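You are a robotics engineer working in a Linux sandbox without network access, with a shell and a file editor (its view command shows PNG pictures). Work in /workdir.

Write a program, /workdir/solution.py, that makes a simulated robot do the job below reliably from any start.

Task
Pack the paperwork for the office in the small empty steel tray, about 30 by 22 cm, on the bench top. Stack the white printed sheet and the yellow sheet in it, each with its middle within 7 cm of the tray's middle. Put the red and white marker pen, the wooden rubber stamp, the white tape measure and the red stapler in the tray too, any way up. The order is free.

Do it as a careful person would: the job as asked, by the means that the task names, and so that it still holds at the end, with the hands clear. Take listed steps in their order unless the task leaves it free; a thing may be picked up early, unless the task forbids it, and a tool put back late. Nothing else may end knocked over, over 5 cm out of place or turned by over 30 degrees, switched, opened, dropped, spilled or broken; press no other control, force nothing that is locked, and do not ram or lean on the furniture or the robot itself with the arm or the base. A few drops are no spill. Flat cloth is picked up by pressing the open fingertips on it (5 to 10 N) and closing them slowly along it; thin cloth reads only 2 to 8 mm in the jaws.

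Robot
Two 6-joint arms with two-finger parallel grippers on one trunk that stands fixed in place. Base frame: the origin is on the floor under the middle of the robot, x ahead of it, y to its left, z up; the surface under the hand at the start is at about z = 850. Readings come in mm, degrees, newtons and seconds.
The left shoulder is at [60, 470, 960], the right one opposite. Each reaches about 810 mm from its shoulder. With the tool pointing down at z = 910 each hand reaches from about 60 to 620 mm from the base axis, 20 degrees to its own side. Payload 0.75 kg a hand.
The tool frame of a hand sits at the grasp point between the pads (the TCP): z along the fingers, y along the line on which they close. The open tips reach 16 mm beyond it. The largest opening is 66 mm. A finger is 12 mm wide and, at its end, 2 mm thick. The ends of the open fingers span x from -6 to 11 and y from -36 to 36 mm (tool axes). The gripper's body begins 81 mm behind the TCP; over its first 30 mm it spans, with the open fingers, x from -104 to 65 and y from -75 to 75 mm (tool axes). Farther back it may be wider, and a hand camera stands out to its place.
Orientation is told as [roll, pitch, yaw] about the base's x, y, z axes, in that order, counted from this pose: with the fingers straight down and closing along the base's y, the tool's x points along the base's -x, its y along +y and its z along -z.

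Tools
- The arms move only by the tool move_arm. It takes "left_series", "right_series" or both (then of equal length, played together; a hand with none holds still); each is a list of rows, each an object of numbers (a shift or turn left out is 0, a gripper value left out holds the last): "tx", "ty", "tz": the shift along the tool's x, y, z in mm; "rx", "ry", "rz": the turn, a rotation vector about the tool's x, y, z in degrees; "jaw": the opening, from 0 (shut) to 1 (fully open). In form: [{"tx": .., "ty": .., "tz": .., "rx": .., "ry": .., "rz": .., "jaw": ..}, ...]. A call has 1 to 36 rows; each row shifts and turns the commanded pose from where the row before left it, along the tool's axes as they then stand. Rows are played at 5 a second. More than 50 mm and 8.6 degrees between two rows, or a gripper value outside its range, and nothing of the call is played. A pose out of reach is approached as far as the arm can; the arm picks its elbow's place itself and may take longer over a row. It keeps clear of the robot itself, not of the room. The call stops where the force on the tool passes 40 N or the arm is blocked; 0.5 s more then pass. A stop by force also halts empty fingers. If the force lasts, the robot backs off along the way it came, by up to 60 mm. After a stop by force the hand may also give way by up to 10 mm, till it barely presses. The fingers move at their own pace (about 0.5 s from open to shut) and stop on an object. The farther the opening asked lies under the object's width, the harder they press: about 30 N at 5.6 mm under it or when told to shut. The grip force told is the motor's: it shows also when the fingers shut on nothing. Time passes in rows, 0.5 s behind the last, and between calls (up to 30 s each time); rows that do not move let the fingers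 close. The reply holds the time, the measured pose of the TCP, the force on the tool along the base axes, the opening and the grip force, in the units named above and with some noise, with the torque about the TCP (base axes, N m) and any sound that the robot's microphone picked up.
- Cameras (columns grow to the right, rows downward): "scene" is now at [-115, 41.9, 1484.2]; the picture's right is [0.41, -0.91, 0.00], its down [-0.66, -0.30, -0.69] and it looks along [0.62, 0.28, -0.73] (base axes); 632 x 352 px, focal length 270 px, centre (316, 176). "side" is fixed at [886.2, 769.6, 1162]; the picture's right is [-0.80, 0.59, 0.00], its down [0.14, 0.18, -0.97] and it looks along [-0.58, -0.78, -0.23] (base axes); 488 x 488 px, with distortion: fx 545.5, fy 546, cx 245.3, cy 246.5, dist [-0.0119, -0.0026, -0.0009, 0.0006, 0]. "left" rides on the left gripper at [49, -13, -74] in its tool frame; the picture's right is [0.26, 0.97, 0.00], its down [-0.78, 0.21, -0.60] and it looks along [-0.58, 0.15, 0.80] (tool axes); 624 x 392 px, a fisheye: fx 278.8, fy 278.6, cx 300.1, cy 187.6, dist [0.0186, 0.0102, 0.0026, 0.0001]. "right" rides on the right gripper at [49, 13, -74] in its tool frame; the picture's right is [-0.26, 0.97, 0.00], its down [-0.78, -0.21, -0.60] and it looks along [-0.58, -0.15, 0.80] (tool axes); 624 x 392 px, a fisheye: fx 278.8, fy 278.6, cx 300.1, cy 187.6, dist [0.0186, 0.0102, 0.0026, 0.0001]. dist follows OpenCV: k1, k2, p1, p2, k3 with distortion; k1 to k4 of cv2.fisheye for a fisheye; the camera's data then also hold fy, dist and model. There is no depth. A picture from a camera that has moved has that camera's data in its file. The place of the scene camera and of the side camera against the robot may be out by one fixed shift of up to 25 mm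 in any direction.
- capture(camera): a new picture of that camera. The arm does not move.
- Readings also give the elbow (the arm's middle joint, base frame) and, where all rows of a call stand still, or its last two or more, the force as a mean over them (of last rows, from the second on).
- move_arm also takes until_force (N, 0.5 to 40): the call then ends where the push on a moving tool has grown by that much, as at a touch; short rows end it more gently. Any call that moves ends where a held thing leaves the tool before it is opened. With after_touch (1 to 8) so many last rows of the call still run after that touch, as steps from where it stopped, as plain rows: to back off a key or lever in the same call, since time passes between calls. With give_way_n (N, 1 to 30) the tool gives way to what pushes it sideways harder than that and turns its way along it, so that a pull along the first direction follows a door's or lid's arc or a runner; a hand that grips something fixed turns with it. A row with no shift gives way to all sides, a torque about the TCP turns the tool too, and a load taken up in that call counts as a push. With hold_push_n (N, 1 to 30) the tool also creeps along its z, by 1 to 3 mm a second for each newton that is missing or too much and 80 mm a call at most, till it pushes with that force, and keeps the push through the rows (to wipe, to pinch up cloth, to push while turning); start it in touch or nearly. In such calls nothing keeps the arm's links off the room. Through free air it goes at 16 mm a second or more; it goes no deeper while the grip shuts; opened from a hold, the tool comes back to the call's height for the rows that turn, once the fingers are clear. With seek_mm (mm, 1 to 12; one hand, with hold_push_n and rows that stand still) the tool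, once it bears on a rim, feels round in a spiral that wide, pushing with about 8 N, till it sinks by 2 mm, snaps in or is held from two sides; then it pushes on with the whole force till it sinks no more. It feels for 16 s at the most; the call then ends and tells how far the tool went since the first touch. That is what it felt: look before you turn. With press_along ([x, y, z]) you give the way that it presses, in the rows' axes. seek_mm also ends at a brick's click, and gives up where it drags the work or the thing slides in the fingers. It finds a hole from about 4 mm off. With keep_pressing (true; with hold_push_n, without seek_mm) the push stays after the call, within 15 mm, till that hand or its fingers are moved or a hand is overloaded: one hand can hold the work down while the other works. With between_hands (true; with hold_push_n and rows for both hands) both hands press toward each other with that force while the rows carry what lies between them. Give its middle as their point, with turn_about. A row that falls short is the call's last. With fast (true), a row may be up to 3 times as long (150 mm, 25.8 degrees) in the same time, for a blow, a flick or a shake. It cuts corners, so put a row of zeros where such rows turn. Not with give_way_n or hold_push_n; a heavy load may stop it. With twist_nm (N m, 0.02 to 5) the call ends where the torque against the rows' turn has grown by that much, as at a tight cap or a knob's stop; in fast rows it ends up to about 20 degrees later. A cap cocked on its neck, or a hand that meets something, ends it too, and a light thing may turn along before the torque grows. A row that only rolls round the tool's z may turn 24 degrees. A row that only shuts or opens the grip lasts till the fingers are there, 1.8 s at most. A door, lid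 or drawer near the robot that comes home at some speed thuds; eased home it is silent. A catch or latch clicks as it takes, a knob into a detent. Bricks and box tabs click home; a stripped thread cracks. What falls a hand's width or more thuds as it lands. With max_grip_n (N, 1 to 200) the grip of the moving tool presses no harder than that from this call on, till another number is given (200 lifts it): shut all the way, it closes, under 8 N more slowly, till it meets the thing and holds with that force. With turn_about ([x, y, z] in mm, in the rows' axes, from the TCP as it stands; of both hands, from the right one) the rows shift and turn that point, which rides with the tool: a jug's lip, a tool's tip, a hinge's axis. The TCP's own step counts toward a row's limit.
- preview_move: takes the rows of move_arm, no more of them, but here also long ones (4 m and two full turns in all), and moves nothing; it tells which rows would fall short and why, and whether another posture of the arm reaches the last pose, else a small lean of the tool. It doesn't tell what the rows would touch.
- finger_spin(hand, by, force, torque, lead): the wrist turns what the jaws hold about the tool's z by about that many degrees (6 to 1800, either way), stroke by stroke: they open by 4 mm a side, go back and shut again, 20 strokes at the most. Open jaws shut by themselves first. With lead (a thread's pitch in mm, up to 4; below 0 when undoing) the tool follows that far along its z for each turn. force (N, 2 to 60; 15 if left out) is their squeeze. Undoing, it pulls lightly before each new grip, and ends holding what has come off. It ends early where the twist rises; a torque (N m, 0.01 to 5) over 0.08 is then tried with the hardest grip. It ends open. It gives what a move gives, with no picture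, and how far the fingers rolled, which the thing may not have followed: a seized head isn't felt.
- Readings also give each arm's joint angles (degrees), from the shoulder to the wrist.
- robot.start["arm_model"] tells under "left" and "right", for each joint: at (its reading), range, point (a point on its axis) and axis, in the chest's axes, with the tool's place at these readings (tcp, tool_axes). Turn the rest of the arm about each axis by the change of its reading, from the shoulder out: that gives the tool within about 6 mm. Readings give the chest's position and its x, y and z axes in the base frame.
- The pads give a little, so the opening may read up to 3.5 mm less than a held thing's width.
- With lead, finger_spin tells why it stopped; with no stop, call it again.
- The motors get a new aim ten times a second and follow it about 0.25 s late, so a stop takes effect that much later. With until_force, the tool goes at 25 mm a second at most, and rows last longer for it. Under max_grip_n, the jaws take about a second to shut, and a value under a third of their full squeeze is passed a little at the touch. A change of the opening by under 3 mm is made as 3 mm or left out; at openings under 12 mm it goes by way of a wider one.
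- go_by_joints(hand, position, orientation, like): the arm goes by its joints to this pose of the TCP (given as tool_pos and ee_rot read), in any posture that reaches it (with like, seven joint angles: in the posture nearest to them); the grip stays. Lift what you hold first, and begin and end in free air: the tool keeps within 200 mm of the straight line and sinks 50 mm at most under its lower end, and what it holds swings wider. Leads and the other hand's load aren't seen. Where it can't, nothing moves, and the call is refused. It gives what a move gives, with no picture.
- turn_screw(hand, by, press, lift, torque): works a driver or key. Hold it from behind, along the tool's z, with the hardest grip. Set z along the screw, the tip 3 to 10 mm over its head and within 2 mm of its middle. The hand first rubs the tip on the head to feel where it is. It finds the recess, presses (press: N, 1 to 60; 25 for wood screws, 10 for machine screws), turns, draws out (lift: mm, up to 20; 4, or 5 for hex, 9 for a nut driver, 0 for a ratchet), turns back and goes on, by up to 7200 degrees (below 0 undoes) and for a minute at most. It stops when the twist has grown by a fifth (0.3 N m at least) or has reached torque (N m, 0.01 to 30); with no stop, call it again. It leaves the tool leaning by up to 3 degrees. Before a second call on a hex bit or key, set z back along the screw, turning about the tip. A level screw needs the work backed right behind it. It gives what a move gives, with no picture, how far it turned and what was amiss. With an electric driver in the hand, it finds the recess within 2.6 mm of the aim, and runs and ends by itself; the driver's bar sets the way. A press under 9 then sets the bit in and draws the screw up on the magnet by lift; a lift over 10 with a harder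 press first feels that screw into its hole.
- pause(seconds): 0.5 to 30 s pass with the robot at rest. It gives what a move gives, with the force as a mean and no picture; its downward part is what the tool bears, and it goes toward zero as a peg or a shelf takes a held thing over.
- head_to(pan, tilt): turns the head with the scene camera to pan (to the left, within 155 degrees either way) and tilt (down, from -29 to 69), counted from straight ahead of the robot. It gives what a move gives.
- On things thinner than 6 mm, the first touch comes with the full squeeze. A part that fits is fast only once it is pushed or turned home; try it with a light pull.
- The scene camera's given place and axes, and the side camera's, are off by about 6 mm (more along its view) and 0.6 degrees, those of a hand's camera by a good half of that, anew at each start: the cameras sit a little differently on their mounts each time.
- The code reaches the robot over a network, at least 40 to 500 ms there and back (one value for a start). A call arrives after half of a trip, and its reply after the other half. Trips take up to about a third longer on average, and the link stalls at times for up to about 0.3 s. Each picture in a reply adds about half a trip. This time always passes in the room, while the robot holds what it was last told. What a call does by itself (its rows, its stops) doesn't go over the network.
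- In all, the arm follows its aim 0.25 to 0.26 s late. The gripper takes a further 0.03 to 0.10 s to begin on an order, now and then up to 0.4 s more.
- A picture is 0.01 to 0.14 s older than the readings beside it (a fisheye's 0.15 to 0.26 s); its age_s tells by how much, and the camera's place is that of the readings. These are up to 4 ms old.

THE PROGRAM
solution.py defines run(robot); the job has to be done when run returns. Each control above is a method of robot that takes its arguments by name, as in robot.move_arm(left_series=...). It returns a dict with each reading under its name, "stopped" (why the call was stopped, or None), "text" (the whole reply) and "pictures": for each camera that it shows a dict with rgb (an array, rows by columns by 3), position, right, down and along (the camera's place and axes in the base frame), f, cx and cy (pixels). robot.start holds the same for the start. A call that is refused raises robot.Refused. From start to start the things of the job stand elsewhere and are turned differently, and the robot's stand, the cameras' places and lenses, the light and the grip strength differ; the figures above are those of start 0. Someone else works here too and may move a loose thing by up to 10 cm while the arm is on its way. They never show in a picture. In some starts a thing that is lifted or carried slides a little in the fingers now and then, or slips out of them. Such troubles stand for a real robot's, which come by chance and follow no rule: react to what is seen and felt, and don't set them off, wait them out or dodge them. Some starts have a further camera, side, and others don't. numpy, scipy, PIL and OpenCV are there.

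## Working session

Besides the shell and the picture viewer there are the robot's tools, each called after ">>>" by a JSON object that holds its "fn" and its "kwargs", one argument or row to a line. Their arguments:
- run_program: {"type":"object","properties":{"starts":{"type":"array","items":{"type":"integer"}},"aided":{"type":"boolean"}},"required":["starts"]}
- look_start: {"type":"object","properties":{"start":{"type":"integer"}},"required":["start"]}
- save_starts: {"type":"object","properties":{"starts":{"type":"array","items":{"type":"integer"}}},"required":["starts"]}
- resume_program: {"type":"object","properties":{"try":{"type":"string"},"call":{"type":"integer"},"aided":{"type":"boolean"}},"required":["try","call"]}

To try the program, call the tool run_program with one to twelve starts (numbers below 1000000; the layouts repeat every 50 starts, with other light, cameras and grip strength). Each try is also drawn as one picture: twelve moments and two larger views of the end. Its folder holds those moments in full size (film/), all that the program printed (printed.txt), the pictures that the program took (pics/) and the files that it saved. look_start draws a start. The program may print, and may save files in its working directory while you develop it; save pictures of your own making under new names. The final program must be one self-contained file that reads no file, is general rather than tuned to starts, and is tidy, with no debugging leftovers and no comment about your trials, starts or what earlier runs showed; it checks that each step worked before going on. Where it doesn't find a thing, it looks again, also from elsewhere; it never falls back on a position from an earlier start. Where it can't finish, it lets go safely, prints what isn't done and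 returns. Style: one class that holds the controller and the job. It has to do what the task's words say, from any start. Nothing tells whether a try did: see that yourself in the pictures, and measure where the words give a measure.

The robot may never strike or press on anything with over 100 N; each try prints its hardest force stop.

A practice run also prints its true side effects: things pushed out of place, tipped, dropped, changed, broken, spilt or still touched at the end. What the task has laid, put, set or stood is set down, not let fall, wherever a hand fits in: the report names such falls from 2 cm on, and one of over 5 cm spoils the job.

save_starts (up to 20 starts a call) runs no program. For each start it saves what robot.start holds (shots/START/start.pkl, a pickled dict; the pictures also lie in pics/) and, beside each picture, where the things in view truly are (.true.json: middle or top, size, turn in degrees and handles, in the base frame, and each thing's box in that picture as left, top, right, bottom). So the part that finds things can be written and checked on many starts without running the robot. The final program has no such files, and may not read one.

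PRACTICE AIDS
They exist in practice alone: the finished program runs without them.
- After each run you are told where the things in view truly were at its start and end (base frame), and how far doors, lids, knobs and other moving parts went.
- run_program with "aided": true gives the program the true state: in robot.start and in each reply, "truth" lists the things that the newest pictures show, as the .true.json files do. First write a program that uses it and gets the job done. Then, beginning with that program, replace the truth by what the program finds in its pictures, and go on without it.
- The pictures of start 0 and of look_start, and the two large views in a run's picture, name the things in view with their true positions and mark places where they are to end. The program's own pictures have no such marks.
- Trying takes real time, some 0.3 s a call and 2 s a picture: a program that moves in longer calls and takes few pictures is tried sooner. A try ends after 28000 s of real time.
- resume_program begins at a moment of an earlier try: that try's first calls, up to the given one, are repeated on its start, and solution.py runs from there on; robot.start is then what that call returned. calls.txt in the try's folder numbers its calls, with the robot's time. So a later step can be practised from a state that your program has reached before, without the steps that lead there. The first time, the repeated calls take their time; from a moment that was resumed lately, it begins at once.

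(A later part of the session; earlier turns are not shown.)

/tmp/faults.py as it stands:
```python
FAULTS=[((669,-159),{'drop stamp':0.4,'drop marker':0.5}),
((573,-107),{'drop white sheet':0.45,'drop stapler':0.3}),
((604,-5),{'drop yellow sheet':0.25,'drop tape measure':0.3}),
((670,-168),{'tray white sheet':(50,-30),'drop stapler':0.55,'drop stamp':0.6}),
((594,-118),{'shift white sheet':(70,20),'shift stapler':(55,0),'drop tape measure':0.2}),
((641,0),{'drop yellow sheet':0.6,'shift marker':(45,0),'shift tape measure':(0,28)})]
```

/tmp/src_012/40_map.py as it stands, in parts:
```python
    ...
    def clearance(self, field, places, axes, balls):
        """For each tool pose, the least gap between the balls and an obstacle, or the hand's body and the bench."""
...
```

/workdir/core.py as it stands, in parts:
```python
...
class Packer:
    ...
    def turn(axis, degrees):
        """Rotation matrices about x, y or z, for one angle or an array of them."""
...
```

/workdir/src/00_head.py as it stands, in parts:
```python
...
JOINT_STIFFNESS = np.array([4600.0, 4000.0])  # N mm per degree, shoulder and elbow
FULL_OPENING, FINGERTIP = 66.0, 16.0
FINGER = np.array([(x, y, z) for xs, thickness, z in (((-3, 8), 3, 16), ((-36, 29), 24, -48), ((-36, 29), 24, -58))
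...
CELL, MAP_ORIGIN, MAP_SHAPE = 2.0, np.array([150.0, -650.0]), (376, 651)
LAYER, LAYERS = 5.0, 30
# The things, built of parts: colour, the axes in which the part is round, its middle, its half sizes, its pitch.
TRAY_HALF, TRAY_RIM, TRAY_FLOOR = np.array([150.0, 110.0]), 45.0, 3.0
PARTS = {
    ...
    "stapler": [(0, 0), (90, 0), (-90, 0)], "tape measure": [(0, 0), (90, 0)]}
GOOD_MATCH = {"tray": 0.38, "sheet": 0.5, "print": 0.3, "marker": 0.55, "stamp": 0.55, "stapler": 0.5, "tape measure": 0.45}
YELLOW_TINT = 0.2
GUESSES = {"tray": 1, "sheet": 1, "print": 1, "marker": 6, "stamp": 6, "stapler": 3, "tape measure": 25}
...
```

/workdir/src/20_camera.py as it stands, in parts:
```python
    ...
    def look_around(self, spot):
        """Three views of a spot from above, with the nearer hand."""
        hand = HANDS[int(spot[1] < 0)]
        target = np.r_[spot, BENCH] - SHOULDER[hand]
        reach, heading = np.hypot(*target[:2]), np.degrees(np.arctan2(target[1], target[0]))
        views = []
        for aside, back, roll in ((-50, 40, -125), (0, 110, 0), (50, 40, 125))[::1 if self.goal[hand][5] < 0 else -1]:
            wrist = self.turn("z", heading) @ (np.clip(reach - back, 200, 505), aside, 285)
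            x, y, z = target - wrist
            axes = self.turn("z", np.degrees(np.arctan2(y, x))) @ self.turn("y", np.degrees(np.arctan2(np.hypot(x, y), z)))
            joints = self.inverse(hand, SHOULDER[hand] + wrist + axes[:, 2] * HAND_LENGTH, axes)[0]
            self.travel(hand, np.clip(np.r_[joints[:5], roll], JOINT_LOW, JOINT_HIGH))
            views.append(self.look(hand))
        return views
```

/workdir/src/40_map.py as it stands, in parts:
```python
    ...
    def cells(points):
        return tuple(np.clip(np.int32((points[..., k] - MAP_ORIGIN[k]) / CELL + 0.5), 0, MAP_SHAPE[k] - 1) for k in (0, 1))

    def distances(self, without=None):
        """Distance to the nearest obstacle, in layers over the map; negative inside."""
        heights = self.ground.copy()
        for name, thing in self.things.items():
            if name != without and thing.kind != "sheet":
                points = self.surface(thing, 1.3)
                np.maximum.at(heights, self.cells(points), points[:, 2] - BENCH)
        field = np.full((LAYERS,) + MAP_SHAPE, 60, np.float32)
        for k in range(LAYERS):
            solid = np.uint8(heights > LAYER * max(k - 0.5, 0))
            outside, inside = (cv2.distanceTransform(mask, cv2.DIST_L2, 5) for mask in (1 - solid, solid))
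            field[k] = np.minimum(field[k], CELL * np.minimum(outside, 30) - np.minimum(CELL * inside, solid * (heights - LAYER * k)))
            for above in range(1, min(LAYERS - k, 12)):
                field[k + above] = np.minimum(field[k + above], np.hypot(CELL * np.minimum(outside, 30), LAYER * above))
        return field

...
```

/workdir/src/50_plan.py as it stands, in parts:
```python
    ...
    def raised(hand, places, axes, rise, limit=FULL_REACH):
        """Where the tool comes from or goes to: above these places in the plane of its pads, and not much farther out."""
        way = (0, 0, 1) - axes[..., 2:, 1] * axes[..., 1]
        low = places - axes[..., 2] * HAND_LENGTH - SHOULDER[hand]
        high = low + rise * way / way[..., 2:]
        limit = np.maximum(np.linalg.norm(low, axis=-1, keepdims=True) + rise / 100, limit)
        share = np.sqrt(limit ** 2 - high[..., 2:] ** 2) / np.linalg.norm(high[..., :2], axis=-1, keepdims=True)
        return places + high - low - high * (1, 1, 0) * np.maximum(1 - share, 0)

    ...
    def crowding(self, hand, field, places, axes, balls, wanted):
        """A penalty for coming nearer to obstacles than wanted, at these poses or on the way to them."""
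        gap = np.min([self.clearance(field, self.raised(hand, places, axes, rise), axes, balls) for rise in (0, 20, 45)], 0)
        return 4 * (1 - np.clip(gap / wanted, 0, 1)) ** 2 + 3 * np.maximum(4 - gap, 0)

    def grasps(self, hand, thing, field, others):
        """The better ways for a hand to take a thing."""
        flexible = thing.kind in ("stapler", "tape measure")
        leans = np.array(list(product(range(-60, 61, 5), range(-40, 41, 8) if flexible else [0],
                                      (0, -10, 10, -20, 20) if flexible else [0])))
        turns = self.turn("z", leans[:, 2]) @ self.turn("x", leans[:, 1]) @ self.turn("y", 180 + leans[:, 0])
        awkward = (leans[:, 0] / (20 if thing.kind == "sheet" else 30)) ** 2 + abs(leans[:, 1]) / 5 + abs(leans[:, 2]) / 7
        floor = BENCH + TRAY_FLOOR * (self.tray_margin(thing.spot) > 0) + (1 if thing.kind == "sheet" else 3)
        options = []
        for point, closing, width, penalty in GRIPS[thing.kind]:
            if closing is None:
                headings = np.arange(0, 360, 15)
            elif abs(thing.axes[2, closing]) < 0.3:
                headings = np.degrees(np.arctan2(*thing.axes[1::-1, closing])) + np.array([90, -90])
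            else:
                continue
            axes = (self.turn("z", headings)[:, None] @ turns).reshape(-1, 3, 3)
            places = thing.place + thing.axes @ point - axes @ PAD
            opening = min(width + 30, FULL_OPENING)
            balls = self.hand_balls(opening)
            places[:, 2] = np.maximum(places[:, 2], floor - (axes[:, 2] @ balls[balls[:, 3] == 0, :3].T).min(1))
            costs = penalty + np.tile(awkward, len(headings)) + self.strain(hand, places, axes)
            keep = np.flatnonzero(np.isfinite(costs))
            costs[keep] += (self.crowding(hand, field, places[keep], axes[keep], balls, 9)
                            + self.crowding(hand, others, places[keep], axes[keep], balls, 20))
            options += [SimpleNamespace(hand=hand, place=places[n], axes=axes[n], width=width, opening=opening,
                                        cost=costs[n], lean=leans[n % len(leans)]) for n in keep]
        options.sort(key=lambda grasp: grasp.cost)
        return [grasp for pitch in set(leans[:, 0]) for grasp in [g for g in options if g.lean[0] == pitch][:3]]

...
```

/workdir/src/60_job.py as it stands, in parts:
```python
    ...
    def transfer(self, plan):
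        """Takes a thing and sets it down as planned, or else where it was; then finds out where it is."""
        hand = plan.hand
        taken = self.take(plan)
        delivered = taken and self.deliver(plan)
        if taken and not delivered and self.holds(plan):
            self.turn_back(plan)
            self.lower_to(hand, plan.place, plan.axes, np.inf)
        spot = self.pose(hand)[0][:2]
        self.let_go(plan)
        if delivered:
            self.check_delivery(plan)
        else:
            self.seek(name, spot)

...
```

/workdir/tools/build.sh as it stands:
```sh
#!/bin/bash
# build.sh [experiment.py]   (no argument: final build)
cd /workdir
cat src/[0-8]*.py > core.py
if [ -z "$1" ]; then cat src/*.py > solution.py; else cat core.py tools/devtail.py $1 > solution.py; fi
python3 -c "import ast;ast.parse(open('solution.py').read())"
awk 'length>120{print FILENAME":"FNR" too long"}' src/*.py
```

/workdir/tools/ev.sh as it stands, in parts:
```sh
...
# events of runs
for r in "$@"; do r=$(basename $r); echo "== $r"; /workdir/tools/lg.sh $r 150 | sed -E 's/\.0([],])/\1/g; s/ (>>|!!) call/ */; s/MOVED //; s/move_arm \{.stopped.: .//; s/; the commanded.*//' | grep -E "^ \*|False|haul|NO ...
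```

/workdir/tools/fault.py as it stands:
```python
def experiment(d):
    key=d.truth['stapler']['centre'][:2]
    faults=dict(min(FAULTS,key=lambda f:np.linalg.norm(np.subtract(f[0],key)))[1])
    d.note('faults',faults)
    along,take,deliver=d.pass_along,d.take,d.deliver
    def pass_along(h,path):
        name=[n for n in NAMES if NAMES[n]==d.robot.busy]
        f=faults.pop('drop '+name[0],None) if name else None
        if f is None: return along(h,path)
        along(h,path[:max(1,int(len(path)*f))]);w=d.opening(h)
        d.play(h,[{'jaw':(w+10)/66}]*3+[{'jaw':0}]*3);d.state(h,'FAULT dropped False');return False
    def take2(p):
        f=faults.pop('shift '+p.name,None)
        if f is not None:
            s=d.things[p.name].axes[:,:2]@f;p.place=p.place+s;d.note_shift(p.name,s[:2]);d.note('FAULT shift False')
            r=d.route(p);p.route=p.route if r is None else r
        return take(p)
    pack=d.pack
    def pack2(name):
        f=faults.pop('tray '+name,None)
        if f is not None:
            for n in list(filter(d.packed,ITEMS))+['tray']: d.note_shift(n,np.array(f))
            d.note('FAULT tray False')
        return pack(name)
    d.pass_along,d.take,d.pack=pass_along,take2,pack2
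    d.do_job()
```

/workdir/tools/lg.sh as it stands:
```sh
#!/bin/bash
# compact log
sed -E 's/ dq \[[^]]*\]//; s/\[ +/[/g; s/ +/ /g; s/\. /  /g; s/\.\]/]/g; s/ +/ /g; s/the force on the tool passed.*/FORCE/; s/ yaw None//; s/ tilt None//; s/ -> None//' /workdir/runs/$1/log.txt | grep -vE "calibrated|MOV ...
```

```bash
cd /workdir && sed -i 's/self.seek(name, spot)$/self.seek(plan.name, spot)/' src/60_job.py && cat > tools/lint.py <<'EOF'
import ast,builtins,dis,glob,re,types
src=''.join(open(f).read() for f in sorted(glob.glob('/workdir/src/*.py')))
g={};code=compile(src,'s','exec');exec(code,g)
used=set()
def walk(c):
    for i in dis.get_instructions(c):
        if i.opname in('LOAD_GLOBAL',):
            used.add(i.argval)
            if i.argval not in g and not hasattr(builtins,i.argval): print('UNDEFINED',i.argval,'in',c.co_name)
        if i.opname=='LOAD_NAME': used.add(i.argval)
    for k in c.co_consts:
        if isinstance(k,types.CodeType): walk(k)
walk(code)
t=ast.parse(src);stored=set(vars(g['Packer']));loaded=set()
for n in ast.walk(t):
    if isinstance(n,ast.Attribute) and isinstance(n.value,ast.Name) and n.value.id=='self':
        (stored if isinstance(n.ctx,ast.Store) else loaded).add(n.attr)
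for a in loaded-stored: print('UNDEFINED self.'+a)
for a in stored-loaded-{'do_job'}:
    if not a.startswith('__'): print('unused self.'+a)
for a in g:
    if a not in used and not a.startswith('__') and a!='run': print('unused',a)
EOF
echo 'python3 tools/lint.py' >> tools/build.sh; tools/build.sh "/tmp/faults.py tools/fault.py"; for s in 17 18; do echo == $s; tools/lg.sh 014_start$s 150 | sed -n 12,48p; done
```

```text
src/00_head.py:77 too long
src/20_camera.py:176 too long
src/40_map.py:53 too long
src/40_map.py:66 too long
src/50_plan.py:10 too long
src/50_plan.py:28 too long
src/50_plan.py:37 too long
unused FINGERTIP
unused TRAY_RIM
== 17
[63 101s v28] PLAN white sheet right [-5 0 0] 0.06 True [388 11] 93 2s
[65 136s v29] confirm white sheet True [361 -193] yaw 85 att 0 score 0.87 | truth d [1 -3] z 850.0 open 1.0 top 851.0 shift [0 0] [0 0]
[68 143s v29] down True right at [363.9 -194.3 869 ] err [0.9 -1.1 1.3] [0.5 -0.4 -0 ] F [1.8, 2.1, 6.6] w 36.0 0.1
[71 149s v29] held True right at [365.2 -193.4 870.4] err [2.3 -0 3.1] [0.6 -0.4 -0.1] F [-0.3, -2.2, -6.1] w 1.6 14.4
[72 152s v29] lifted True right at [364 -194.2 1021.5] err [0 0 0] [0 0 0] F [0.2, -0.3, -9.1] w 1.6 13.7
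[74 157s v30] check tray False [404 16] yaw 0 att 0 score 0.02 | truth d [60 -35] z 872.0 yaw -178.0 tilt 0 shift [7.5 -3 ] [-52 28]
[75 157s v31] TRAY MOVED [344 47] yaw 2 att 0 score 0.34 | truth d [0 -4] z 872.0 yaw -178.0 tilt 0
[77 163s v31] lifted True right at [362.6 -192.3 1020.3] err [0 0 0] [0 0 0] F [13.5, 13.9, 4.1] w 1.6 13.6
[81 174s v32] down True right at [343.4 42.5 872.6] err [-1 1.4 2 ] [0.1 -0 0.2] F [10.2, 18.9, 12.8] w 1.6 13.5
[87 186s v33] tint print 0.64 0.0
[87 186s v33] spot white sheet True [358 36] yaw 12 att 0 score 0.00 | truth d [5 -4] z 863.0 open 0.98 top 875.0
[87 186s v33] PLAN yellow sheet left [0 0 0] 0.0 True [344 47] -91 2s
[92 199s v34] confirm yellow sheet True [363 288] yaw 97 att 0 score 0.87 | truth d [3 -2] z 850.0 open 1.0 top 851.0 shift [0 0] [0 0]
[95 206s v34] down True left at [364.8 288.4 867 ] err [-0.7 0.1 0 ] [-0.2 0 -0.2] F [3.6, -1.2, 9.5] w 36.0 0.2
[98 217s v34] held True left at [368.1 286.3 870 ] err [2.9 -2.1 3.2] [-0.3 -0.5 -0.5] F [-2.1, 2.3, -8.3] w 1.6 24.8
[99 220s v34] lifted True left at [366.1 291.2 1024.9] err [0 0 0] [0 0 0] F [-1.6, -0.5, -9.8] w 1.6 24.6
 >> call 102 MOVED cube test sheet [353.0, 39.0, 859.0] -> [354.0, 38.0, 867.0]
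[103 231s v35] down True left at [343.7 45.3 871.6] err [-0.6 0.8 1.6] [-0.1 -0.2 -0.1] F [1.8, -5.4, 6.9] w 1.6 24.9
 >> call 104 MOVED cube test sheet [353.0, 39.0, 867.0] -> [369.0, 39.0, 865.0]
 >> call 105 MOVED cube test sheet [369.0, 39.0, 865.0] -> [375.0, 36.0, 862.0]
[109 243s v36] tint print 0.53 0.83
[109 243s v36] spot yellow sheet True [362 21] yaw 4 att 0 score 0.00 | truth d [4 -29] z 870.0 open 0.96 top 903.0
[109 243s v36] PLAN tape measure left [0 0 0] 0.0 True [413 77] -28 3s
[111 250s v37] confirm tape measure True [521 240] yaw 177 att 0 score 0.73 | truth d [3 -4] z 883.0 yaw 180.0 tilt 1 shift [0 -1.5] [0 0]
[114 255s v37] down True left at [522.9 239 899.6] err [-0.6 -0.1 1.6] [0.2 -0.1 -0.4] F [4.6, -1.0, 6.2] w 65.6 0.0
[117 258s v38] held True left at [522.6 239.2 897.7] err [-0.9 0 -0.3] [0.2 -0.1 -0.3] F [-1.3, 1.1, 4.0] w 31.8 23.8
[118 261s v38] lifted True left at [522.9 239.9 959.2] err [0 0 0] [0 0 0] F [-2.4, 1.2, -11.3] w 31.8 24.0
[122 269s v39] down True left at [414.8 74.6 902.8] err [-0.2 -1.5 1.8] [-0.2 -0.2 -0.4] F [4.5, -4.7, 4.4] w 31.8 24.0
[126 274s v40] confirm tape measure True [414 74] yaw 152 att 0 score 0.74 | truth d [2 -4] z 888.0 yaw 154.0 tilt 1 shift [1.5 -3 ] [2 -2]
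[126 274s v40] PLAN marker right [0 0 0] 0.0 True [274 58] 63 2s
[129 286s v41] confirm marker True [517 -426] yaw 224 att 0 score 0.78 | truth d [1 -4] z 859.0 yaw -135.0 tilt 0 shift [0 0] [0 0]
[132 291s v41] down True right at [515.3 -426.2 869.5] err [0.1 1.5 0.5] [0.1 0.3 0.1] F [3.8, 0.1, 6.6] w 47.0 0.1
[135 294s v42] held True right at [515.7 -426.2 867.9] err [0.4 1.5 -1.1] [0.1 0.3 -0 ] F [11.7, 1.0, 11.2] w 15.6 25.0
[136 296s v42] lifted True right at [516.5 -427.6 931.6] err [0 0 0] [0 0 0] F [-0.9, 0.0, -10.1] w 15.6 25.2
[140 308s v43] down True right at [274.6 57.2 875.4] err [0.3 1.2 3.4] [-0.1 0.1 0.2] F [2.1, 6.0, 5.6] w 15.6 24.6
[144 313s v44] confirm marker True [271 54] yaw 289 att 0 score 0.69 | truth d [2 -4] z 863.0 yaw -71.0 tilt 19 shift [-3 -4.5] [-2 -6]
[144 313s v44] PLAN stapler right [40 0 0] 1.78 True [387 7] -356 2s
== 18
[66 128s v29] confirm white sheet True [364 -90] yaw 84 att 0 score 0.89 | truth d [4 0] z 850.0 open 1.0 top 851.0 shift [1.5 -1.5] [2 -2]
[66 128s v29] FAULT shift False
[69 134s v29] down True left at [349.1 -3.5 874.6] err [1.6 -0.9 7.9] [-0.9 -0.3 0.1] F [0.6, -3.2, 5.2] w 36.1 0.1
 >> call 70 MOVED cube test sheet [360.0, -90.0, 850.0] -> [352.0, -80.0, 857.0]
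[72 144s v29] held True left at [347.3 -3.2 870.4] err [-0.1 -0.9 4.1] [-0.5 -0.2 -0.3] F [0.1, 1.1, -7.3] w 1.7 10.2
[73 147s v29] lifted True left at [348.7 -2.3 1027.8] err [0 0 0] [0 0 0] F [-2.5, 7.3, -8.5] w 1.7 10.4
[77 156s v30] down True left at [375.6 148.7 871.8] err [-0.1 0.1 2 ] [-0 0.3 0.2] F [-4.1, 5.0, 4.5] w 1.7 9.5
[83 169s v31] tint print 0.63 0.0
[83 169s v31] spot white sheet True [414 164] yaw 356 att 0 score 0.00 | truth d [-5 14] z 858.0 open 0.97 top 876.0
[83 169s v31] PLAN yellow sheet left [0 0 0] 0.0 True [391 152] -89 2s
[85 175s v32] confirm yellow sheet True [360 392] yaw 98 att 0 score 0.87 | truth d [0 2] z 850.0 open 1.0 top 851.0 shift [0 0] [0 0]
[88 181s v32] down True left at [360.9 391.7 867.8] err [-1.6 -0.7 0.8] [-0 0.1 0.1] F [-0.8, -0.2, 7.2] w 36.1 0.1
[91 191s v32] held True left at [363.2 391.3 869.9] err [1 -1.1 3.1] [-0.1 -0.1 -0.4] F [-3.1, 0.2, -7.2] w 1.7 5.7
[92 194s v32] lifted True left at [362.5 393.6 1023.1] err [0 0 0] [0 0 0] F [1.9, 0.0, -9.9] w 1.7 5.7
[96 204s v33] down True left at [391 148.7 872.2] err [-0.4 -0.8 2.2] [-0 -0.1 -0.2] F [3.5, -4.0, 10.3] w 1.7 6.2
 >> call 99 MOVED cube test sheet [428.0, 152.0, 857.0] -> [423.0, 157.0, 857.0]
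[102 214s v34] tint print 0.59 0.97
[102 214s v34] spot yellow sheet True [390 141] yaw 23 att 0 score 0.00 | truth d [-2 -13] z 868.0 open 0.89 top 898.0
[102 214s v34] PLAN tape measure left [-15 0 0] 1.77 True [461 194] -1 2s
[104 219s v35] confirm tape measure True [592 214] yaw 107 att 0 score 0.65 | truth d [4 2] z 883.0 yaw 106.0 tilt 1 shift [1.5 -1.5] [0 0]
[107 224s v35] down True left at [591.8 210.8 906.3] err [-0.8 -1.6 -3.2] [0.3 0.7 -0.3] F [23.6, -10.8, 3.3] w 66.1 0.1
[110 227s v36] held True left at [591.8 210.8 905.8] err [-0.8 -1.6 -3.7] [0.3 0.6 -0.4] F [7.0, -2.4, 0.3] w 31.6 28.3
[111 229s v36] lifted True left at [568.2 225.3 962.3] err [0 0 0] [0 0 0] F [33.0, -13.5, 1.6] w 31.6 28.1
[113 232s v36] FAULT dropped False left at [565.5 219.9 979.8] err [1.5 0.6 4.1] [-0.5 -0.7 0.5] F [18.7, -6.5, 0.6] w 0.0 22.4
[113 232s v36] delivered False left at [565.5 219.9 979.8] err [1.5 0.6 4.1] [-0.5 -0.7 0.5] F [18.7, -6.5, 0.6] w 0.0 22.4
```

```bash
cd /workdir && cat tools/ed.py && cat > /tmp/e.py <<'EOF'
import sys;sys.path.insert(0,'/workdir/tools')
def sub(f,a,b):
    p='/workdir/src/'+f;s=open(p).read();assert s.count(a)==1,(f,a,s.count(a));open(p,'w').write(s.replace(a,b))
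sub('00_head.py','FULL_OPENING, FINGERTIP = 66.0, 16.0','FULL_OPENING = 66.0')
sub('00_head.py','TRAY_HALF, TRAY_RIM, TRAY_FLOOR = np.array([150.0, 110.0]), 45.0, 3.0','TRAY_HALF, TRAY_FLOOR = np.array([150.0, 110.0]), 3.0')
sub('00_head.py','GOOD_MATCH = {"tray"','GOOD_MATCH = {\n    "tray"')
sub('20_camera.py','''            axes = self.turn("z", np.degrees(np.arctan2(y, x))) @ self.turn("y", np.degrees(np.arctan2(np.hypot(x, y), z)))
''','''            pan, tilt = np.degrees(np.arctan2((y, np.hypot(x, y)), (x, z)))
            axes = self.turn("z", pan) @ self.turn("y", tilt)
''')
sub('40_map.py','''        return tuple(np.clip(np.int32((points[..., k] - MAP_ORIGIN[k]) / CELL + 0.5), 0, MAP_SHAPE[k] - 1) for k in (0, 1))
''','''        return tuple(np.clip(np.int32((points[..., k] - MAP_ORIGIN[k]) / CELL + 0.5), 0, MAP_SHAPE[k] - 1)
                     for k in (0, 1))
''')
sub('40_map.py','''            outside, inside = (cv2.distanceTransform(mask, cv2.DIST_L2, 5) for mask in (1 - solid, solid))
            field[k] = np.minimum(field[k], CELL * np.minimum(outside, 30) - np.minimum(CELL * inside, solid * (heights - LAYER * k)))
            for above in range(1, min(LAYERS - k, 12)):
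                field[k + above] = np.minimum(field[k + above], np.hypot(CELL * np.minimum(outside, 30), LAYER * above))
''','''            outside, inside = (CELL * cv2.distanceTransform(mask, cv2.DIST_L2, 5).clip(0, 30)
                               for mask in (1 - solid, solid))
            field[k] = np.minimum(field[k], outside - np.minimum(inside, solid * (heights - LAYER * k)))
            for above in range(1, min(LAYERS - k, 12)):
                field[k + above] = np.minimum(field[k + above], np.hypot(outside, LAYER * above))
''')
sub('50_plan.py','"""Where the tool comes from or goes to: above these places in the plane of its pads, and not much farther out."""','"""Where the tool comes from or goes to: above these places, in the plane of its pads, and within reach."""')
sub('50_plan.py','''        gap = np.min([self.clearance(field, self.raised(hand, places, axes, rise), axes, balls) for rise in (0, 20, 45)], 0)
''','''        way = [self.raised(hand, places, axes, rise) for rise in (0, 20, 45)]
        gap = np.min([self.clearance(field, stage, axes, balls) for stage in way], 0)
''')
sub('50_plan.py','''        awkward = (leans[:, 0] / (20 if thing.kind == "sheet" else 30)) ** 2 + abs(leans[:, 1]) / 5 + abs(leans[:, 2]) / 7
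''','''        awkward = (leans[:, 0] / (20 if thing.kind == "sheet" else 30)) ** 2 + abs(leans) @ (0, 1 / 5, 1 / 7)
''')
EOF
python3 /tmp/e.py && tools/build.sh "/tmp/faults.py tools/fault.py"
```

```text
def sub(f,a,b,n=1):
    f='/workdir/'+f;s=open(f).read();assert s.count(a)>=1,(f,a);assert n==0 or s.count(a)==n,(s.count(a),a);open(f,'w').write(s.replace(a,b))
def between(f,a,b,new):
    f='/workdir/'+f;s=open(f).read();i=s.index(a);j=len(s) if b is None else s.index(b,i+1);open(f,'w').write(s[:i]+new+s[j:])
```

>>> {"fn": "run_program", "kwargs": {
  "starts": [11,12,16,17,18,19],
  "aided": true
}}

```text
start 11: the program ran to its end; ended at 483 s after 240 calls; force stops 0; side effects: none; picture: runs/015_start11/film.png
truly, at the start (base frame, mm): cube test sheet middle [410.0, -140.0, 850.0], its own corners [[493.0, -42.0, 850.0], [345.0, -29.0, 850.0], [327.0, -238.0, 850.0], [475.0, -251.0, 850.0]], 100% lying open; sample tray middle [399.0, 94.0, 872.0], turned -2.0 degrees; delivery note middle [410.0, 340.0, 850.0], its own corners [[471.0, 453.0, 850.0], [324.0, 435.0, 850.0], [349.0, 227.0, 850.0], [496.0, 245.0, 850.0]], 100% lying open; marker pen middle [544.0, -370.0, 859.0], turned 154.0 degrees; rubber stamp middle [388.0, -390.0, 889.0], turned 82.0 degrees; stapler middle [669.0, -159.0, 866.0], turned -158.0 degrees; tape measure middle [589.0, 193.0, 883.0], turned -98.0 degrees; stapler arm middle [668.0, -160.0, 891.0], turned to -0.0 degrees (shut 0.0, open 9.0); rebound hammer plunger middle [700.0, 218.0, 875.0], slid to -0.0 (shut 0.0, open 60.0); mould oil pot middle [730.0, 80.0, 872.0], turned -90.0 degrees
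truly, at the end (base frame, mm): cube test sheet middle [435.0, 88.0, 855.0], its own corners [[537.0, 11.0, 855.0], [542.0, 159.0, 854.0], [333.0, 166.0, 854.0], [330.0, 18.0, 857.0]], 100% lying open; sample tray middle [399.0, 94.0, 872.0], turned -2.0 degrees; delivery note middle [420.0, 95.0, 856.0], its own corners [[526.0, 34.0, 864.0], [507.0, 180.0, 855.0], [313.0, 155.0, 854.0], [333.0, 9.0, 859.0]], 96% lying open; marker pen middle [316.0, 84.0, 864.0], turned -92.0 degrees; rubber stamp middle [451.0, 50.0, 897.0], turned 125.0 degrees; stapler middle [387.0, 117.0, 872.0], turned -106.0 degrees; tape measure middle [469.0, 119.0, 888.0], turned -108.0 degrees; probe thermometer middle [340.0, -720.0, 860.0], turned -90.0 degrees; duster middle [415.0, 765.0, 863.0], its own corners [[476.0, 837.0, 852.0], [487.0, 762.0, 856.0], [332.0, 723.0, 851.0], [366.0, 818.0, 851.0]], 36% lying open; mould of fresh concrete middle [640.0, -600.0, 906.0], turned -90.0 degrees; cover meter middle [450.0, -781.0, 893.0], turned -90.0 degrees; mould of fresh concrete middle [640.0, -770.0, 906.0], turned -90.0 degrees; bench scale tare button middle [744.0, -460.0, 914.0], slid to -0.0 (shut 0.0, open 2.0); rebound hammer middle [700.0, 370.0, 877.0], turned -90.0 degrees; stapler arm middle [384.0, 116.0, 897.0], turned to -0.0 degrees (shut 0.0, open 9.0)
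truly, parts that move: stapler arm turns from 0 (shut) to 9 (open) degrees: -0 at the start, -0 to -0 on the way, -0 at the end; rebound hammer plunger slides from 0 (shut) to 60 (open) mm: -0 at the start, -0 to -0 on the way, -0 at the end; bench scale tare button slides from 0 (shut) to 2 (open) mm: -0 at the start, -0 to -0 on the way, -0 at the end; ultrasonic pulse tester sliding probe slides from 0 (shut) to 46 (open) mm: 0 at the start, 0 to 0 on the way, 0 at the end; ultrasonic pulse tester power switch turns from 0 (shut) to 60 (open) degrees: 0 at the start, 0 to 0 on the way, 0 at the end; ultrasonic pulse tester pulse button slides from 0 (shut) to 4 (open) mm: -0 at the start, -0 to -0 on the way, -0 at the end; cube height gauge jaw slides from 0 (shut) to 80 (open) mm: 0.3 at the start, 0.3 to 0.3 on the way, 0.3 at the end; tag printer lid turns from 0 (shut) to 85 (open) degrees: -0 at the start, -0 to -0 on the way, -0 at the end
Everything is in the tray.

start 12: the program ran to its end; ended at 578 s after 258 calls; force stops 0; side effects: none; picture: runs/015_start12/film.png
truly, at the start (base frame, mm): cube test sheet middle [410.0, -40.0, 850.0], its own corners [[493.0, 58.0, 850.0], [345.0, 71.0, 850.0], [327.0, -138.0, 850.0], [475.0, -151.0, 850.0]], 100% lying open; sample tray middle [440.0, 200.0, 872.0], turned 0.0 degrees; delivery note middle [410.0, 440.0, 850.0], its own corners [[471.0, 553.0, 850.0], [324.0, 535.0, 850.0], [349.0, 327.0, 850.0], [496.0, 345.0, 850.0]], 100% lying open; marker pen middle [518.0, -326.0, 859.0], turned -16.0 degrees; rubber stamp middle [382.0, -281.0, 889.0], turned 168.0 degrees; stapler middle [573.0, -107.0, 866.0], turned 171.0 degrees; tape measure middle [641.0, 243.0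, 883.0], turned -90.0 degrees; stapler arm middle [572.0, -107.0, 891.0], turned to -0.0 degrees (shut 0.0, open 9.0); rebound hammer plunger middle [700.0, 318.0, 875.0], slid to -0.0 (shut 0.0, open 60.0); mould oil pot middle [730.0, 180.0, 872.0], turned -90.0 degrees
truly, at the end (base frame, mm): cube test sheet middle [461.0, 207.0, 857.0], its own corners [[381.0, 306.0, 854.0], [341.0, 164.0, 854.0], [535.0, 118.0, 893.0], [580.0, 242.0, 868.0]], 98% lying open; sample tray middle [439.0, 201.0, 872.0], turned 0.0 degrees; delivery note middle [459.0, 201.0, 859.0], its own corners [[564.0, 142.0, 887.0], [552.0, 283.0, 859.0], [353.0, 268.0, 855.0], [362.0, 120.0, 854.0]], 97% lying open; marker pen middle [367.0, 212.0, 863.0], turned 62.0 degrees; rubber stamp middle [435.0, 126.0, 894.0], turned -162.0 degrees; stapler middle [400.0, 176.0, 871.0], turned -134.0 degrees; tape measure middle [514.0, 229.0, 888.0], turned -90.0 degrees; probe thermometer middle [340.0, -620.0, 860.0], turned -90.0 degrees; cover meter middle [450.0, -681.0, 893.0], turned -90.0 degrees; mould of fresh concrete middle [640.0, -500.0, 906.0], turned -90.0 degrees; mould of fresh concrete middle [640.0, -670.0, 906.0], turned -90.0 degrees; concrete cube middle [400.0, -850.0, 900.0], turned -90.0 degrees; stapler arm middle [399.0, 175.0, 896.0], turned to -0.0 degrees (shut 0.0, open 9.0); rebound hammer middle [700.0, 470.0, 877.0], turned -90.0 degrees; duster middle [415.0, 865.0, 863.0], its own corners [[476.0, 937.0, 852.0], [487.0, 862.0, 856.0], [332.0, 823.0, 851.0], [366.0, 918.0, 851.0]], 36% lying open
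truly, parts that move: stapler arm turns from 0 (shut) to 9 (open) degrees: -0 at the start, -0 to -0 on the way, -0 at the end; rebound hammer plunger slides from 0 (shut) to 60 (open) mm: -0 at the start, -0 to -0 on the way, -0 at the end; ultrasonic pulse tester sliding probe slides from 0 (shut) to 46 (open) mm: 0 at the start, 0 to 0 on the way, 0 at the end; ultrasonic pulse tester power switch turns from 0 (shut) to 60 (open) degrees: 0 at the start, 0 to 0 on the way, 0 at the end; ultrasonic pulse tester pulse button slides from 0 (shut) to 4 (open) mm: -0 at the start, -0 to -0 on the way, -0 at the end; cube height gauge jaw slides from 0 (shut) to 80 (open) mm: 0.3 at the start, 0.3 to 0.3 on the way, 0.3 at the end; bench scale tare button slides from 0 (shut) to 2 (open) mm: -0 at the start, -0 to -0 on the way, -0 at the end; tag printer print button slides from 0 (shut) to 4 (open) mm: -0 at the start, -0 to -0 on the way, -0 at the end
Everything is in the tray.

start 16: the program ran to its end; ended at 588 s after 278 calls; force stops 0; side effects: tape measure was dropped, not set down; tape measure was let fall 8 cm into its place; picture: runs/015_start16/film.png
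truly, at the start (base frame, mm): cube test sheet middle [410.0, -90.0, 850.0], its own corners [[493.0, 8.0, 850.0], [345.0, 21.0, 850.0], [327.0, -188.0, 850.0], [475.0, -201.0, 850.0]], 100% lying open; sample tray middle [440.0, 150.0, 872.0], turned 0.0 degrees; delivery note middle [410.0, 390.0, 850.0], its own corners [[471.0, 503.0, 850.0], [324.0, 485.0, 850.0], [349.0, 277.0, 850.0], [496.0, 295.0, 850.0]], 100% lying open; marker pen middle [514.0, -328.0, 859.0], turned 21.0 degrees; rubber stamp middle [405.0, -275.0, 889.0], turned 61.0 degrees; stapler middle [604.0, -5.0, 866.0], turned 172.0 degrees; tape measure middle [617.0, 379.0, 883.0], turned -139.0 degrees; rebound hammer plunger middle [700.0, 267.0, 875.0], slid to -0.0 (shut 0.0, open 60.0); stapler arm middle [603.0, -5.0, 891.0], turned to -0.0 degrees (shut 0.0, open 9.0); rebound hammer middle [700.0, 420.0, 877.0], turned -90.0 degrees; mould oil pot middle [730.0, 130.0, 872.0], turned -90.0 degrees
truly, at the end (base frame, mm): cube test sheet middle [434.0, 180.0, 860.0], its own corners [[540.0, 109.0, 870.0], [531.0, 256.0, 886.0], [330.0, 253.0, 854.0], [332.0, 105.0, 854.0]], 100% lying open; sample tray middle [440.0, 150.0, 872.0], turned 0.0 degrees; delivery note middle [430.0, 163.0, 871.0], its own corners [[405.0, 93.0, 917.0], [473.0, 221.0, 941.0], [371.0, 244.0, 860.0], [358.0, 97.0, 855.0]], 47% lying open; marker pen middle [380.0, 107.0, 863.0], turned 45.0 degrees; rubber stamp middle [461.0, 93.0, 894.0], turned 83.0 degrees; stapler middle [390.0, 181.0, 872.0], turned -152.0 degrees; tape measure middle [548.0, 373.0, 866.0], turned -148.0 degrees; probe thermometer middle [340.0, -670.0, 860.0], turned -90.0 degrees; cover meter middle [450.0, -731.0, 893.0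], turned -90.0 degrees; mould of fresh concrete middle [640.0, -550.0, 906.0], turned -90.0 degrees; duster middle [415.0, 815.0, 863.0], its own corners [[477.0, 887.0, 852.0], [487.0, 812.0, 856.0], [332.0, 773.0, 851.0], [366.0, 868.0, 851.0]], 36% lying open; stapler arm middle [388.0, 180.0, 897.0], turned to -0.0 degrees (shut 0.0, open 9.0); mould of fresh concrete middle [640.0, -720.0, 906.0], turned -90.0 degrees; rebound hammer middle [700.0, 420.0, 877.0], turned -90.0 degrees; concrete cube middle [400.0, -900.0, 900.0], turned -90.0 degrees; bench scale tare button middle [744.0, -410.0, 914.0], slid to -0.0 (shut 0.0, open 2.0)
truly, parts that move: rebound hammer plunger slides from 0 (shut) to 60 (open) mm: -0 at the start, -0 to -0 on the way, -0 at the end; stapler arm turns from 0 (shut) to 9 (open) degrees: -0 at the start, -0 to -0 on the way, -0 at the end; bench scale tare button slides from 0 (shut) to 2 (open) mm: -0 at the start, -0 to -0 on the way, -0 at the end; ultrasonic pulse tester sliding probe slides from 0 (shut) to 46 (open) mm: 0 at the start, 0 to 0 on the way, 0 at the end; ultrasonic pulse tester pulse button slides from 0 (shut) to 4 (open) mm: -0 at the start, -0 to -0 on the way, -0 at the end; ultrasonic pulse tester power switch turns from 0 (shut) to 60 (open) degrees: 0 at the start, 0 to 0 on the way, 0 at the end; cube height gauge jaw slides from 0 (shut) to 80 (open) mm: 0.3 at the start, 0.3 to 0.3 on the way, 0.3 at the end; tag printer print button slides from 0 (shut) to 4 (open) mm: -0 at the start, -0 to -0 on the way, -0 at the end
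Not in the tray: tape measure

start 17: the program ran to its end; ended at 483 s after 223 calls; force stops 1, the hardest at 40 N; side effects: none; picture: runs/015_start17/film.png
truly, at the start (base frame, mm): cube test sheet middle [360.0, -190.0, 850.0], its own corners [[443.0, -92.0, 850.0], [295.0, -79.0, 850.0], [277.0, -288.0, 850.0], [425.0, -301.0, 850.0]], 100% lying open; sample tray middle [344.0, 51.0, 872.0], turned -178.0 degrees; delivery note middle [360.0, 290.0, 850.0], its own corners [[421.0, 403.0, 850.0], [274.0, 385.0, 850.0], [299.0, 177.0, 850.0], [446.0, 195.0, 850.0]], 100% lying open; marker pen middle [516.0, -422.0, 859.0], turned -135.0 degrees; rubber stamp middle [327.0, -364.0, 889.0], turned 151.0 degrees; stapler middle [670.0, -168.0, 866.0], turned -2.0 degrees; tape measure middle [518.0, 243.0, 883.0], turned 180.0 degrees; stapler arm middle [671.0, -168.0, 891.0], turned to -0.0 degrees (shut 0.0, open 9.0); rebound hammer plunger middle [650.0, 168.0, 875.0], slid to -0.0 (shut 0.0, open 60.0); bench scale tare button middle [694.0, -510.0, 914.0], slid to -0.0 (shut 0.0, open 2.0); mould oil pot middle [680.0, 30.0, 872.0], turned -90.0 degrees
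truly, at the end (base frame, mm): cube test sheet middle [352.0, 39.0, 855.0], its own corners [[446.0, -47.0, 855.0], [464.0, 100.0, 854.0], [257.0, 126.0, 854.0], [239.0, -21.0, 854.0]], 100% lying open; sample tray middle [344.0, 51.0, 872.0], turned -178.0 degrees; delivery note middle [336.0, 51.0, 856.0], its own corners [[443.0, -20.0, 854.0], [436.0, 128.0, 855.0], [234.0, 125.0, 854.0], [233.0, -23.0, 855.0]], 100% lying open; marker pen middle [257.0, 64.0, 862.0], turned -74.0 degrees; rubber stamp middle [313.0, 97.0, 870.0], turned -163.0 degrees; stapler middle [391.0, 11.0, 871.0], turned -16.0 degrees; tape measure middle [415.0, 80.0, 888.0], turned 153.0 degrees; duster middle [365.0, 715.0, 863.0], its own corners [[426.0, 787.0, 852.0], [437.0, 712.0, 856.0], [282.0, 673.0, 851.0], [316.0, 768.0, 851.0]], 36% lying open; probe thermometer middle [290.0, -770.0, 860.0], turned -90.0 degrees; mould of fresh concrete middle [590.0, -650.0, 906.0], turned -90.0 degrees; bench scale tare button middle [694.0, -510.0, 914.0], slid to -0.0 (shut 0.0, open 2.0); cover meter middle [400.0, -831.0, 893.0], turned -90.0 degrees; rebound hammer middle [650.0, 320.0, 877.0], turned -90.0 degrees; mould of fresh concrete middle [590.0, -820.0, 906.0], turned -90.0 degrees
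truly, parts that move: stapler arm turns from 0 (shut) to 9 (open) degrees: -0 at the start, -0 to -0 on the way, -0 at the end; rebound hammer plunger slides from 0 (shut) to 60 (open) mm: -0 at the start, -0 to -0 on the way, -0 at the end; bench scale tare button slides from 0 (shut) to 2 (open) mm: -0 at the start, -0 to -0 on the way, -0 at the end; ultrasonic pulse tester sliding probe slides from 0 (shut) to 46 (open) mm: 0 at the start, 0 to 0 on the way, 0 at the end; ultrasonic pulse tester pulse button slides from 0 (shut) to 4 (open) mm: -0 at the start, -0 to -0 on the way, -0 at the end; reference stone chest basalt drawer slides from 0 (shut) to 270 (open) mm: 0 at the start, 0 to 0 on the way, 0 at the end; ultrasonic pulse tester power switch turns from 0 (shut) to 60 (open) degrees: 0 at the start, 0 to 0 on the way, 0 at the end; cube height gauge jaw slides from 0 (shut) to 80 (open) mm: 0.3 at the start, 0.3 to 0.3 on the way, 0.3 at the end
Everything is in the tray.

start 18: the program ran to its end; ended at 554 s after 275 calls; force stops 0; side effects: none; picture: runs/015_start18/film.png
truly, at the start (base frame, mm): cube test sheet middle [360.0, -90.0, 850.0], its own corners [[443.0, 8.0, 850.0], [295.0, 21.0, 850.0], [277.0, -188.0, 850.0], [425.0, -201.0, 850.0]], 100% lying open; sample tray middle [390.0, 150.0, 872.0], turned 0.0 degrees; delivery note middle [360.0, 390.0, 850.0], its own corners [[421.0, 503.0, 850.0], [274.0, 485.0, 850.0], [299.0, 277.0, 850.0], [446.0, 295.0, 850.0]], 100% lying open; marker pen middle [560.0, -272.0, 859.0], turned 114.0 degrees; rubber stamp middle [367.0, -275.0, 889.0], turned -176.0 degrees; stapler middle [594.0, -118.0, 866.0], turned 23.0 degrees; tape measure middle [589.0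, 212.0, 883.0], turned 106.0 degrees; stapler arm middle [595.0, -118.0, 891.0], turned to -0.0 degrees (shut 0.0, open 9.0); rebound hammer plunger middle [650.0, 267.0, 875.0], slid to -0.0 (shut 0.0, open 60.0); mould oil pot middle [680.0, 130.0, 872.0], turned -90.0 degrees
truly, at the end (base frame, mm): cube test sheet middle [431.0, 174.0, 857.0], its own corners [[325.0, 239.0, 869.0], [328.0, 104.0, 854.0], [537.0, 104.0, 854.0], [532.0, 252.0, 856.0]], 98% lying open; sample tray middle [390.0, 152.0, 872.0], turned 0.0 degrees; delivery note middle [389.0, 156.0, 862.0], its own corners [[485.0, 90.0, 854.0], [472.0, 237.0, 858.0], [297.0, 222.0, 890.0], [302.0, 76.0, 863.0]], 87% lying open; marker pen middle [272.0, 133.0, 863.0], turned 91.0 degrees; rubber stamp middle [432.0, 95.0, 894.0], turned -151.0 degrees; stapler middle [362.0, 137.0, 877.0], turned 71.0 degrees; tape measure middle [694.0, 257.0, 866.0], turned -71.0 degrees; probe thermometer middle [290.0, -670.0, 860.0], turned -90.0 degrees; cover meter middle [400.0, -731.0, 893.0], turned -90.0 degrees; mould of fresh concrete middle [590.0, -550.0, 906.0], turned -90.0 degrees; duster middle [365.0, 815.0, 863.0], its own corners [[427.0, 887.0, 852.0], [437.0, 812.0, 856.0], [282.0, 773.0, 851.0], [316.0, 868.0, 851.0]], 36% lying open; mould of fresh concrete middle [590.0, -720.0, 906.0], turned -90.0 degrees; rebound hammer middle [650.0, 420.0, 877.0], turned -90.0 degrees; bench scale tare button middle [694.0, -410.0, 914.0], slid to -0.0 (shut 0.0, open 2.0); stapler arm middle [365.0, 136.0, 902.0], turned to -0.0 degrees (shut 0.0, open 9.0); concrete cube middle [350.0, -900.0, 900.0], turned -90.0 degrees
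truly, parts that move: stapler arm turns from 0 (shut) to 9 (open) degrees: -0 at the start, -0 to -0 on the way, -0 at the end; rebound hammer plunger slides from 0 (shut) to 60 (open) mm: -0 at the start, -0 to -0 on the way, -0 at the end; bench scale tare button slides from 0 (shut) to 2 (open) mm: -0 at the start, -0 to -0 on the way, -0 at the end; ultrasonic pulse tester sliding probe slides from 0 (shut) to 46 (open) mm: 0 at the start, 0 to 0 on the way, 0 at the end; ultrasonic pulse tester power switch turns from 0 (shut) to 60 (open) degrees: 0 at the start, 0 to 0 on the way, 0 at the end; ultrasonic pulse tester pulse button slides from 0 (shut) to 4 (open) mm: -0 at the start, -0 to -0 on the way, -0 at the end; cube height gauge jaw slides from 0 (shut) to 80 (open) mm: 0.3 at the start, 0.3 to 0.3 on the way, 0.3 at the end; tag printer print button slides from 0 (shut) to 4 (open) mm: -0 at the start, -0 to -0 on the way, -0 at the end
Not in the tray: tape measure

start 19: the program ran to its end; ended at 443 s after 213 calls; force stops 0; side effects: none; picture: runs/015_start19/film.png
truly, at the start (base frame, mm): cube test sheet middle [360.0, -40.0, 850.0], its own corners [[443.0, 58.0, 850.0], [295.0, 71.0, 850.0], [277.0, -138.0, 850.0], [425.0, -151.0, 850.0]], 100% lying open; sample tray middle [390.0, 200.0, 872.0], turned 0.0 degrees; delivery note middle [360.0, 440.0, 850.0], its own corners [[421.0, 553.0, 850.0], [274.0, 535.0, 850.0], [299.0, 327.0, 850.0], [446.0, 345.0, 850.0]], 100% lying open; marker pen middle [501.0, -268.0, 859.0], turned 18.0 degrees; rubber stamp middle [332.0, -346.0, 889.0], turned 116.0 degrees; stapler middle [641.0, 0.0, 866.0], turned -173.0 degrees; tape measure middle [588.0, 269.0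, 883.0], turned 64.0 degrees; stapler arm middle [640.0, 0.0, 891.0], turned to -0.0 degrees (shut 0.0, open 9.0); rebound hammer plunger middle [650.0, 317.0, 875.0], slid to -0.0 (shut 0.0, open 60.0); mould oil pot middle [680.0, 180.0, 872.0], turned -90.0 degrees
truly, at the end (base frame, mm): cube test sheet middle [375.0, 204.0, 856.0], its own corners [[276.0, 286.0, 854.0], [265.0, 139.0, 854.0], [471.0, 124.0, 874.0], [485.0, 269.0, 854.0]], 100% lying open; sample tray middle [390.0, 200.0, 872.0], turned 0.0 degrees; delivery note middle [392.0, 311.0, 899.0], its own corners [[481.0, 370.0, 946.0], [336.0, 380.0, 973.0], [301.0, 260.0, 857.0], [446.0, 234.0, 854.0]], 65% lying open; marker pen middle [301.0, 137.0, 886.0], turned 98.0 degrees; rubber stamp middle [360.0, 125.0, 893.0], turned 171.0 degrees; stapler middle [392.0, 230.0, 870.0], turned -136.0 degrees; tape measure middle [464.0, 229.0, 888.0], turned 45.0 degrees; probe thermometer middle [290.0, -620.0, 860.0], turned -90.0 degrees; cover meter middle [400.0, -681.0, 893.0], turned -90.0 degrees; mould of fresh concrete middle [590.0, -500.0, 906.0], turned -90.0 degrees; mould of fresh concrete middle [590.0, -670.0, 906.0], turned -90.0 degrees; stapler arm middle [391.0, 229.0, 896.0], turned to -0.0 degrees (shut 0.0, open 9.0); rebound hammer middle [650.0, 470.0, 877.0], turned -90.0 degrees; concrete cube middle [350.0, -850.0, 900.0], turned -90.0 degrees; bench scale tare button middle [694.0, -360.0, 914.0], slid to -0.0 (shut 0.0, open 2.0); duster middle [365.0, 865.0, 863.0], its own corners [[427.0, 937.0, 852.0], [438.0, 862.0, 856.0], [282.0, 823.0, 851.0], [316.0, 918.0, 851.0]], 36% lying open
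truly, parts that move: stapler arm turns from 0 (shut) to 9 (open) degrees: -0 at the start, -0 to -0 on the way, -0 at the end; rebound hammer plunger slides from 0 (shut) to 60 (open) mm: -0 at the start, -0 to -0 on the way, -0 at the end; bench scale tare button slides from 0 (shut) to 2 (open) mm: -0 at the start, -0 to -0 on the way, -0 at the end; ultrasonic pulse tester sliding probe slides from 0 (shut) to 46 (open) mm: 0 at the start, 0 to 0 on the way, 0 at the end; ultrasonic pulse tester power switch turns from 0 (shut) to 60 (open) degrees: 0 at the start, 0 to 0 on the way, 0 at the end; ultrasonic pulse tester pulse button slides from 0 (shut) to 4 (open) mm: -0 at the start, -0 to -0 on the way, -0 at the end; cube height gauge jaw slides from 0 (shut) to 80 (open) mm: 0.3 at the start, 0.3 to 0.3 on the way, 0.3 at the end; tag printer print button slides from 0 (shut) to 4 (open) mm: -0 at the start, -0 to -0 on the way, -0 at the end
Everything is in the tray.
```

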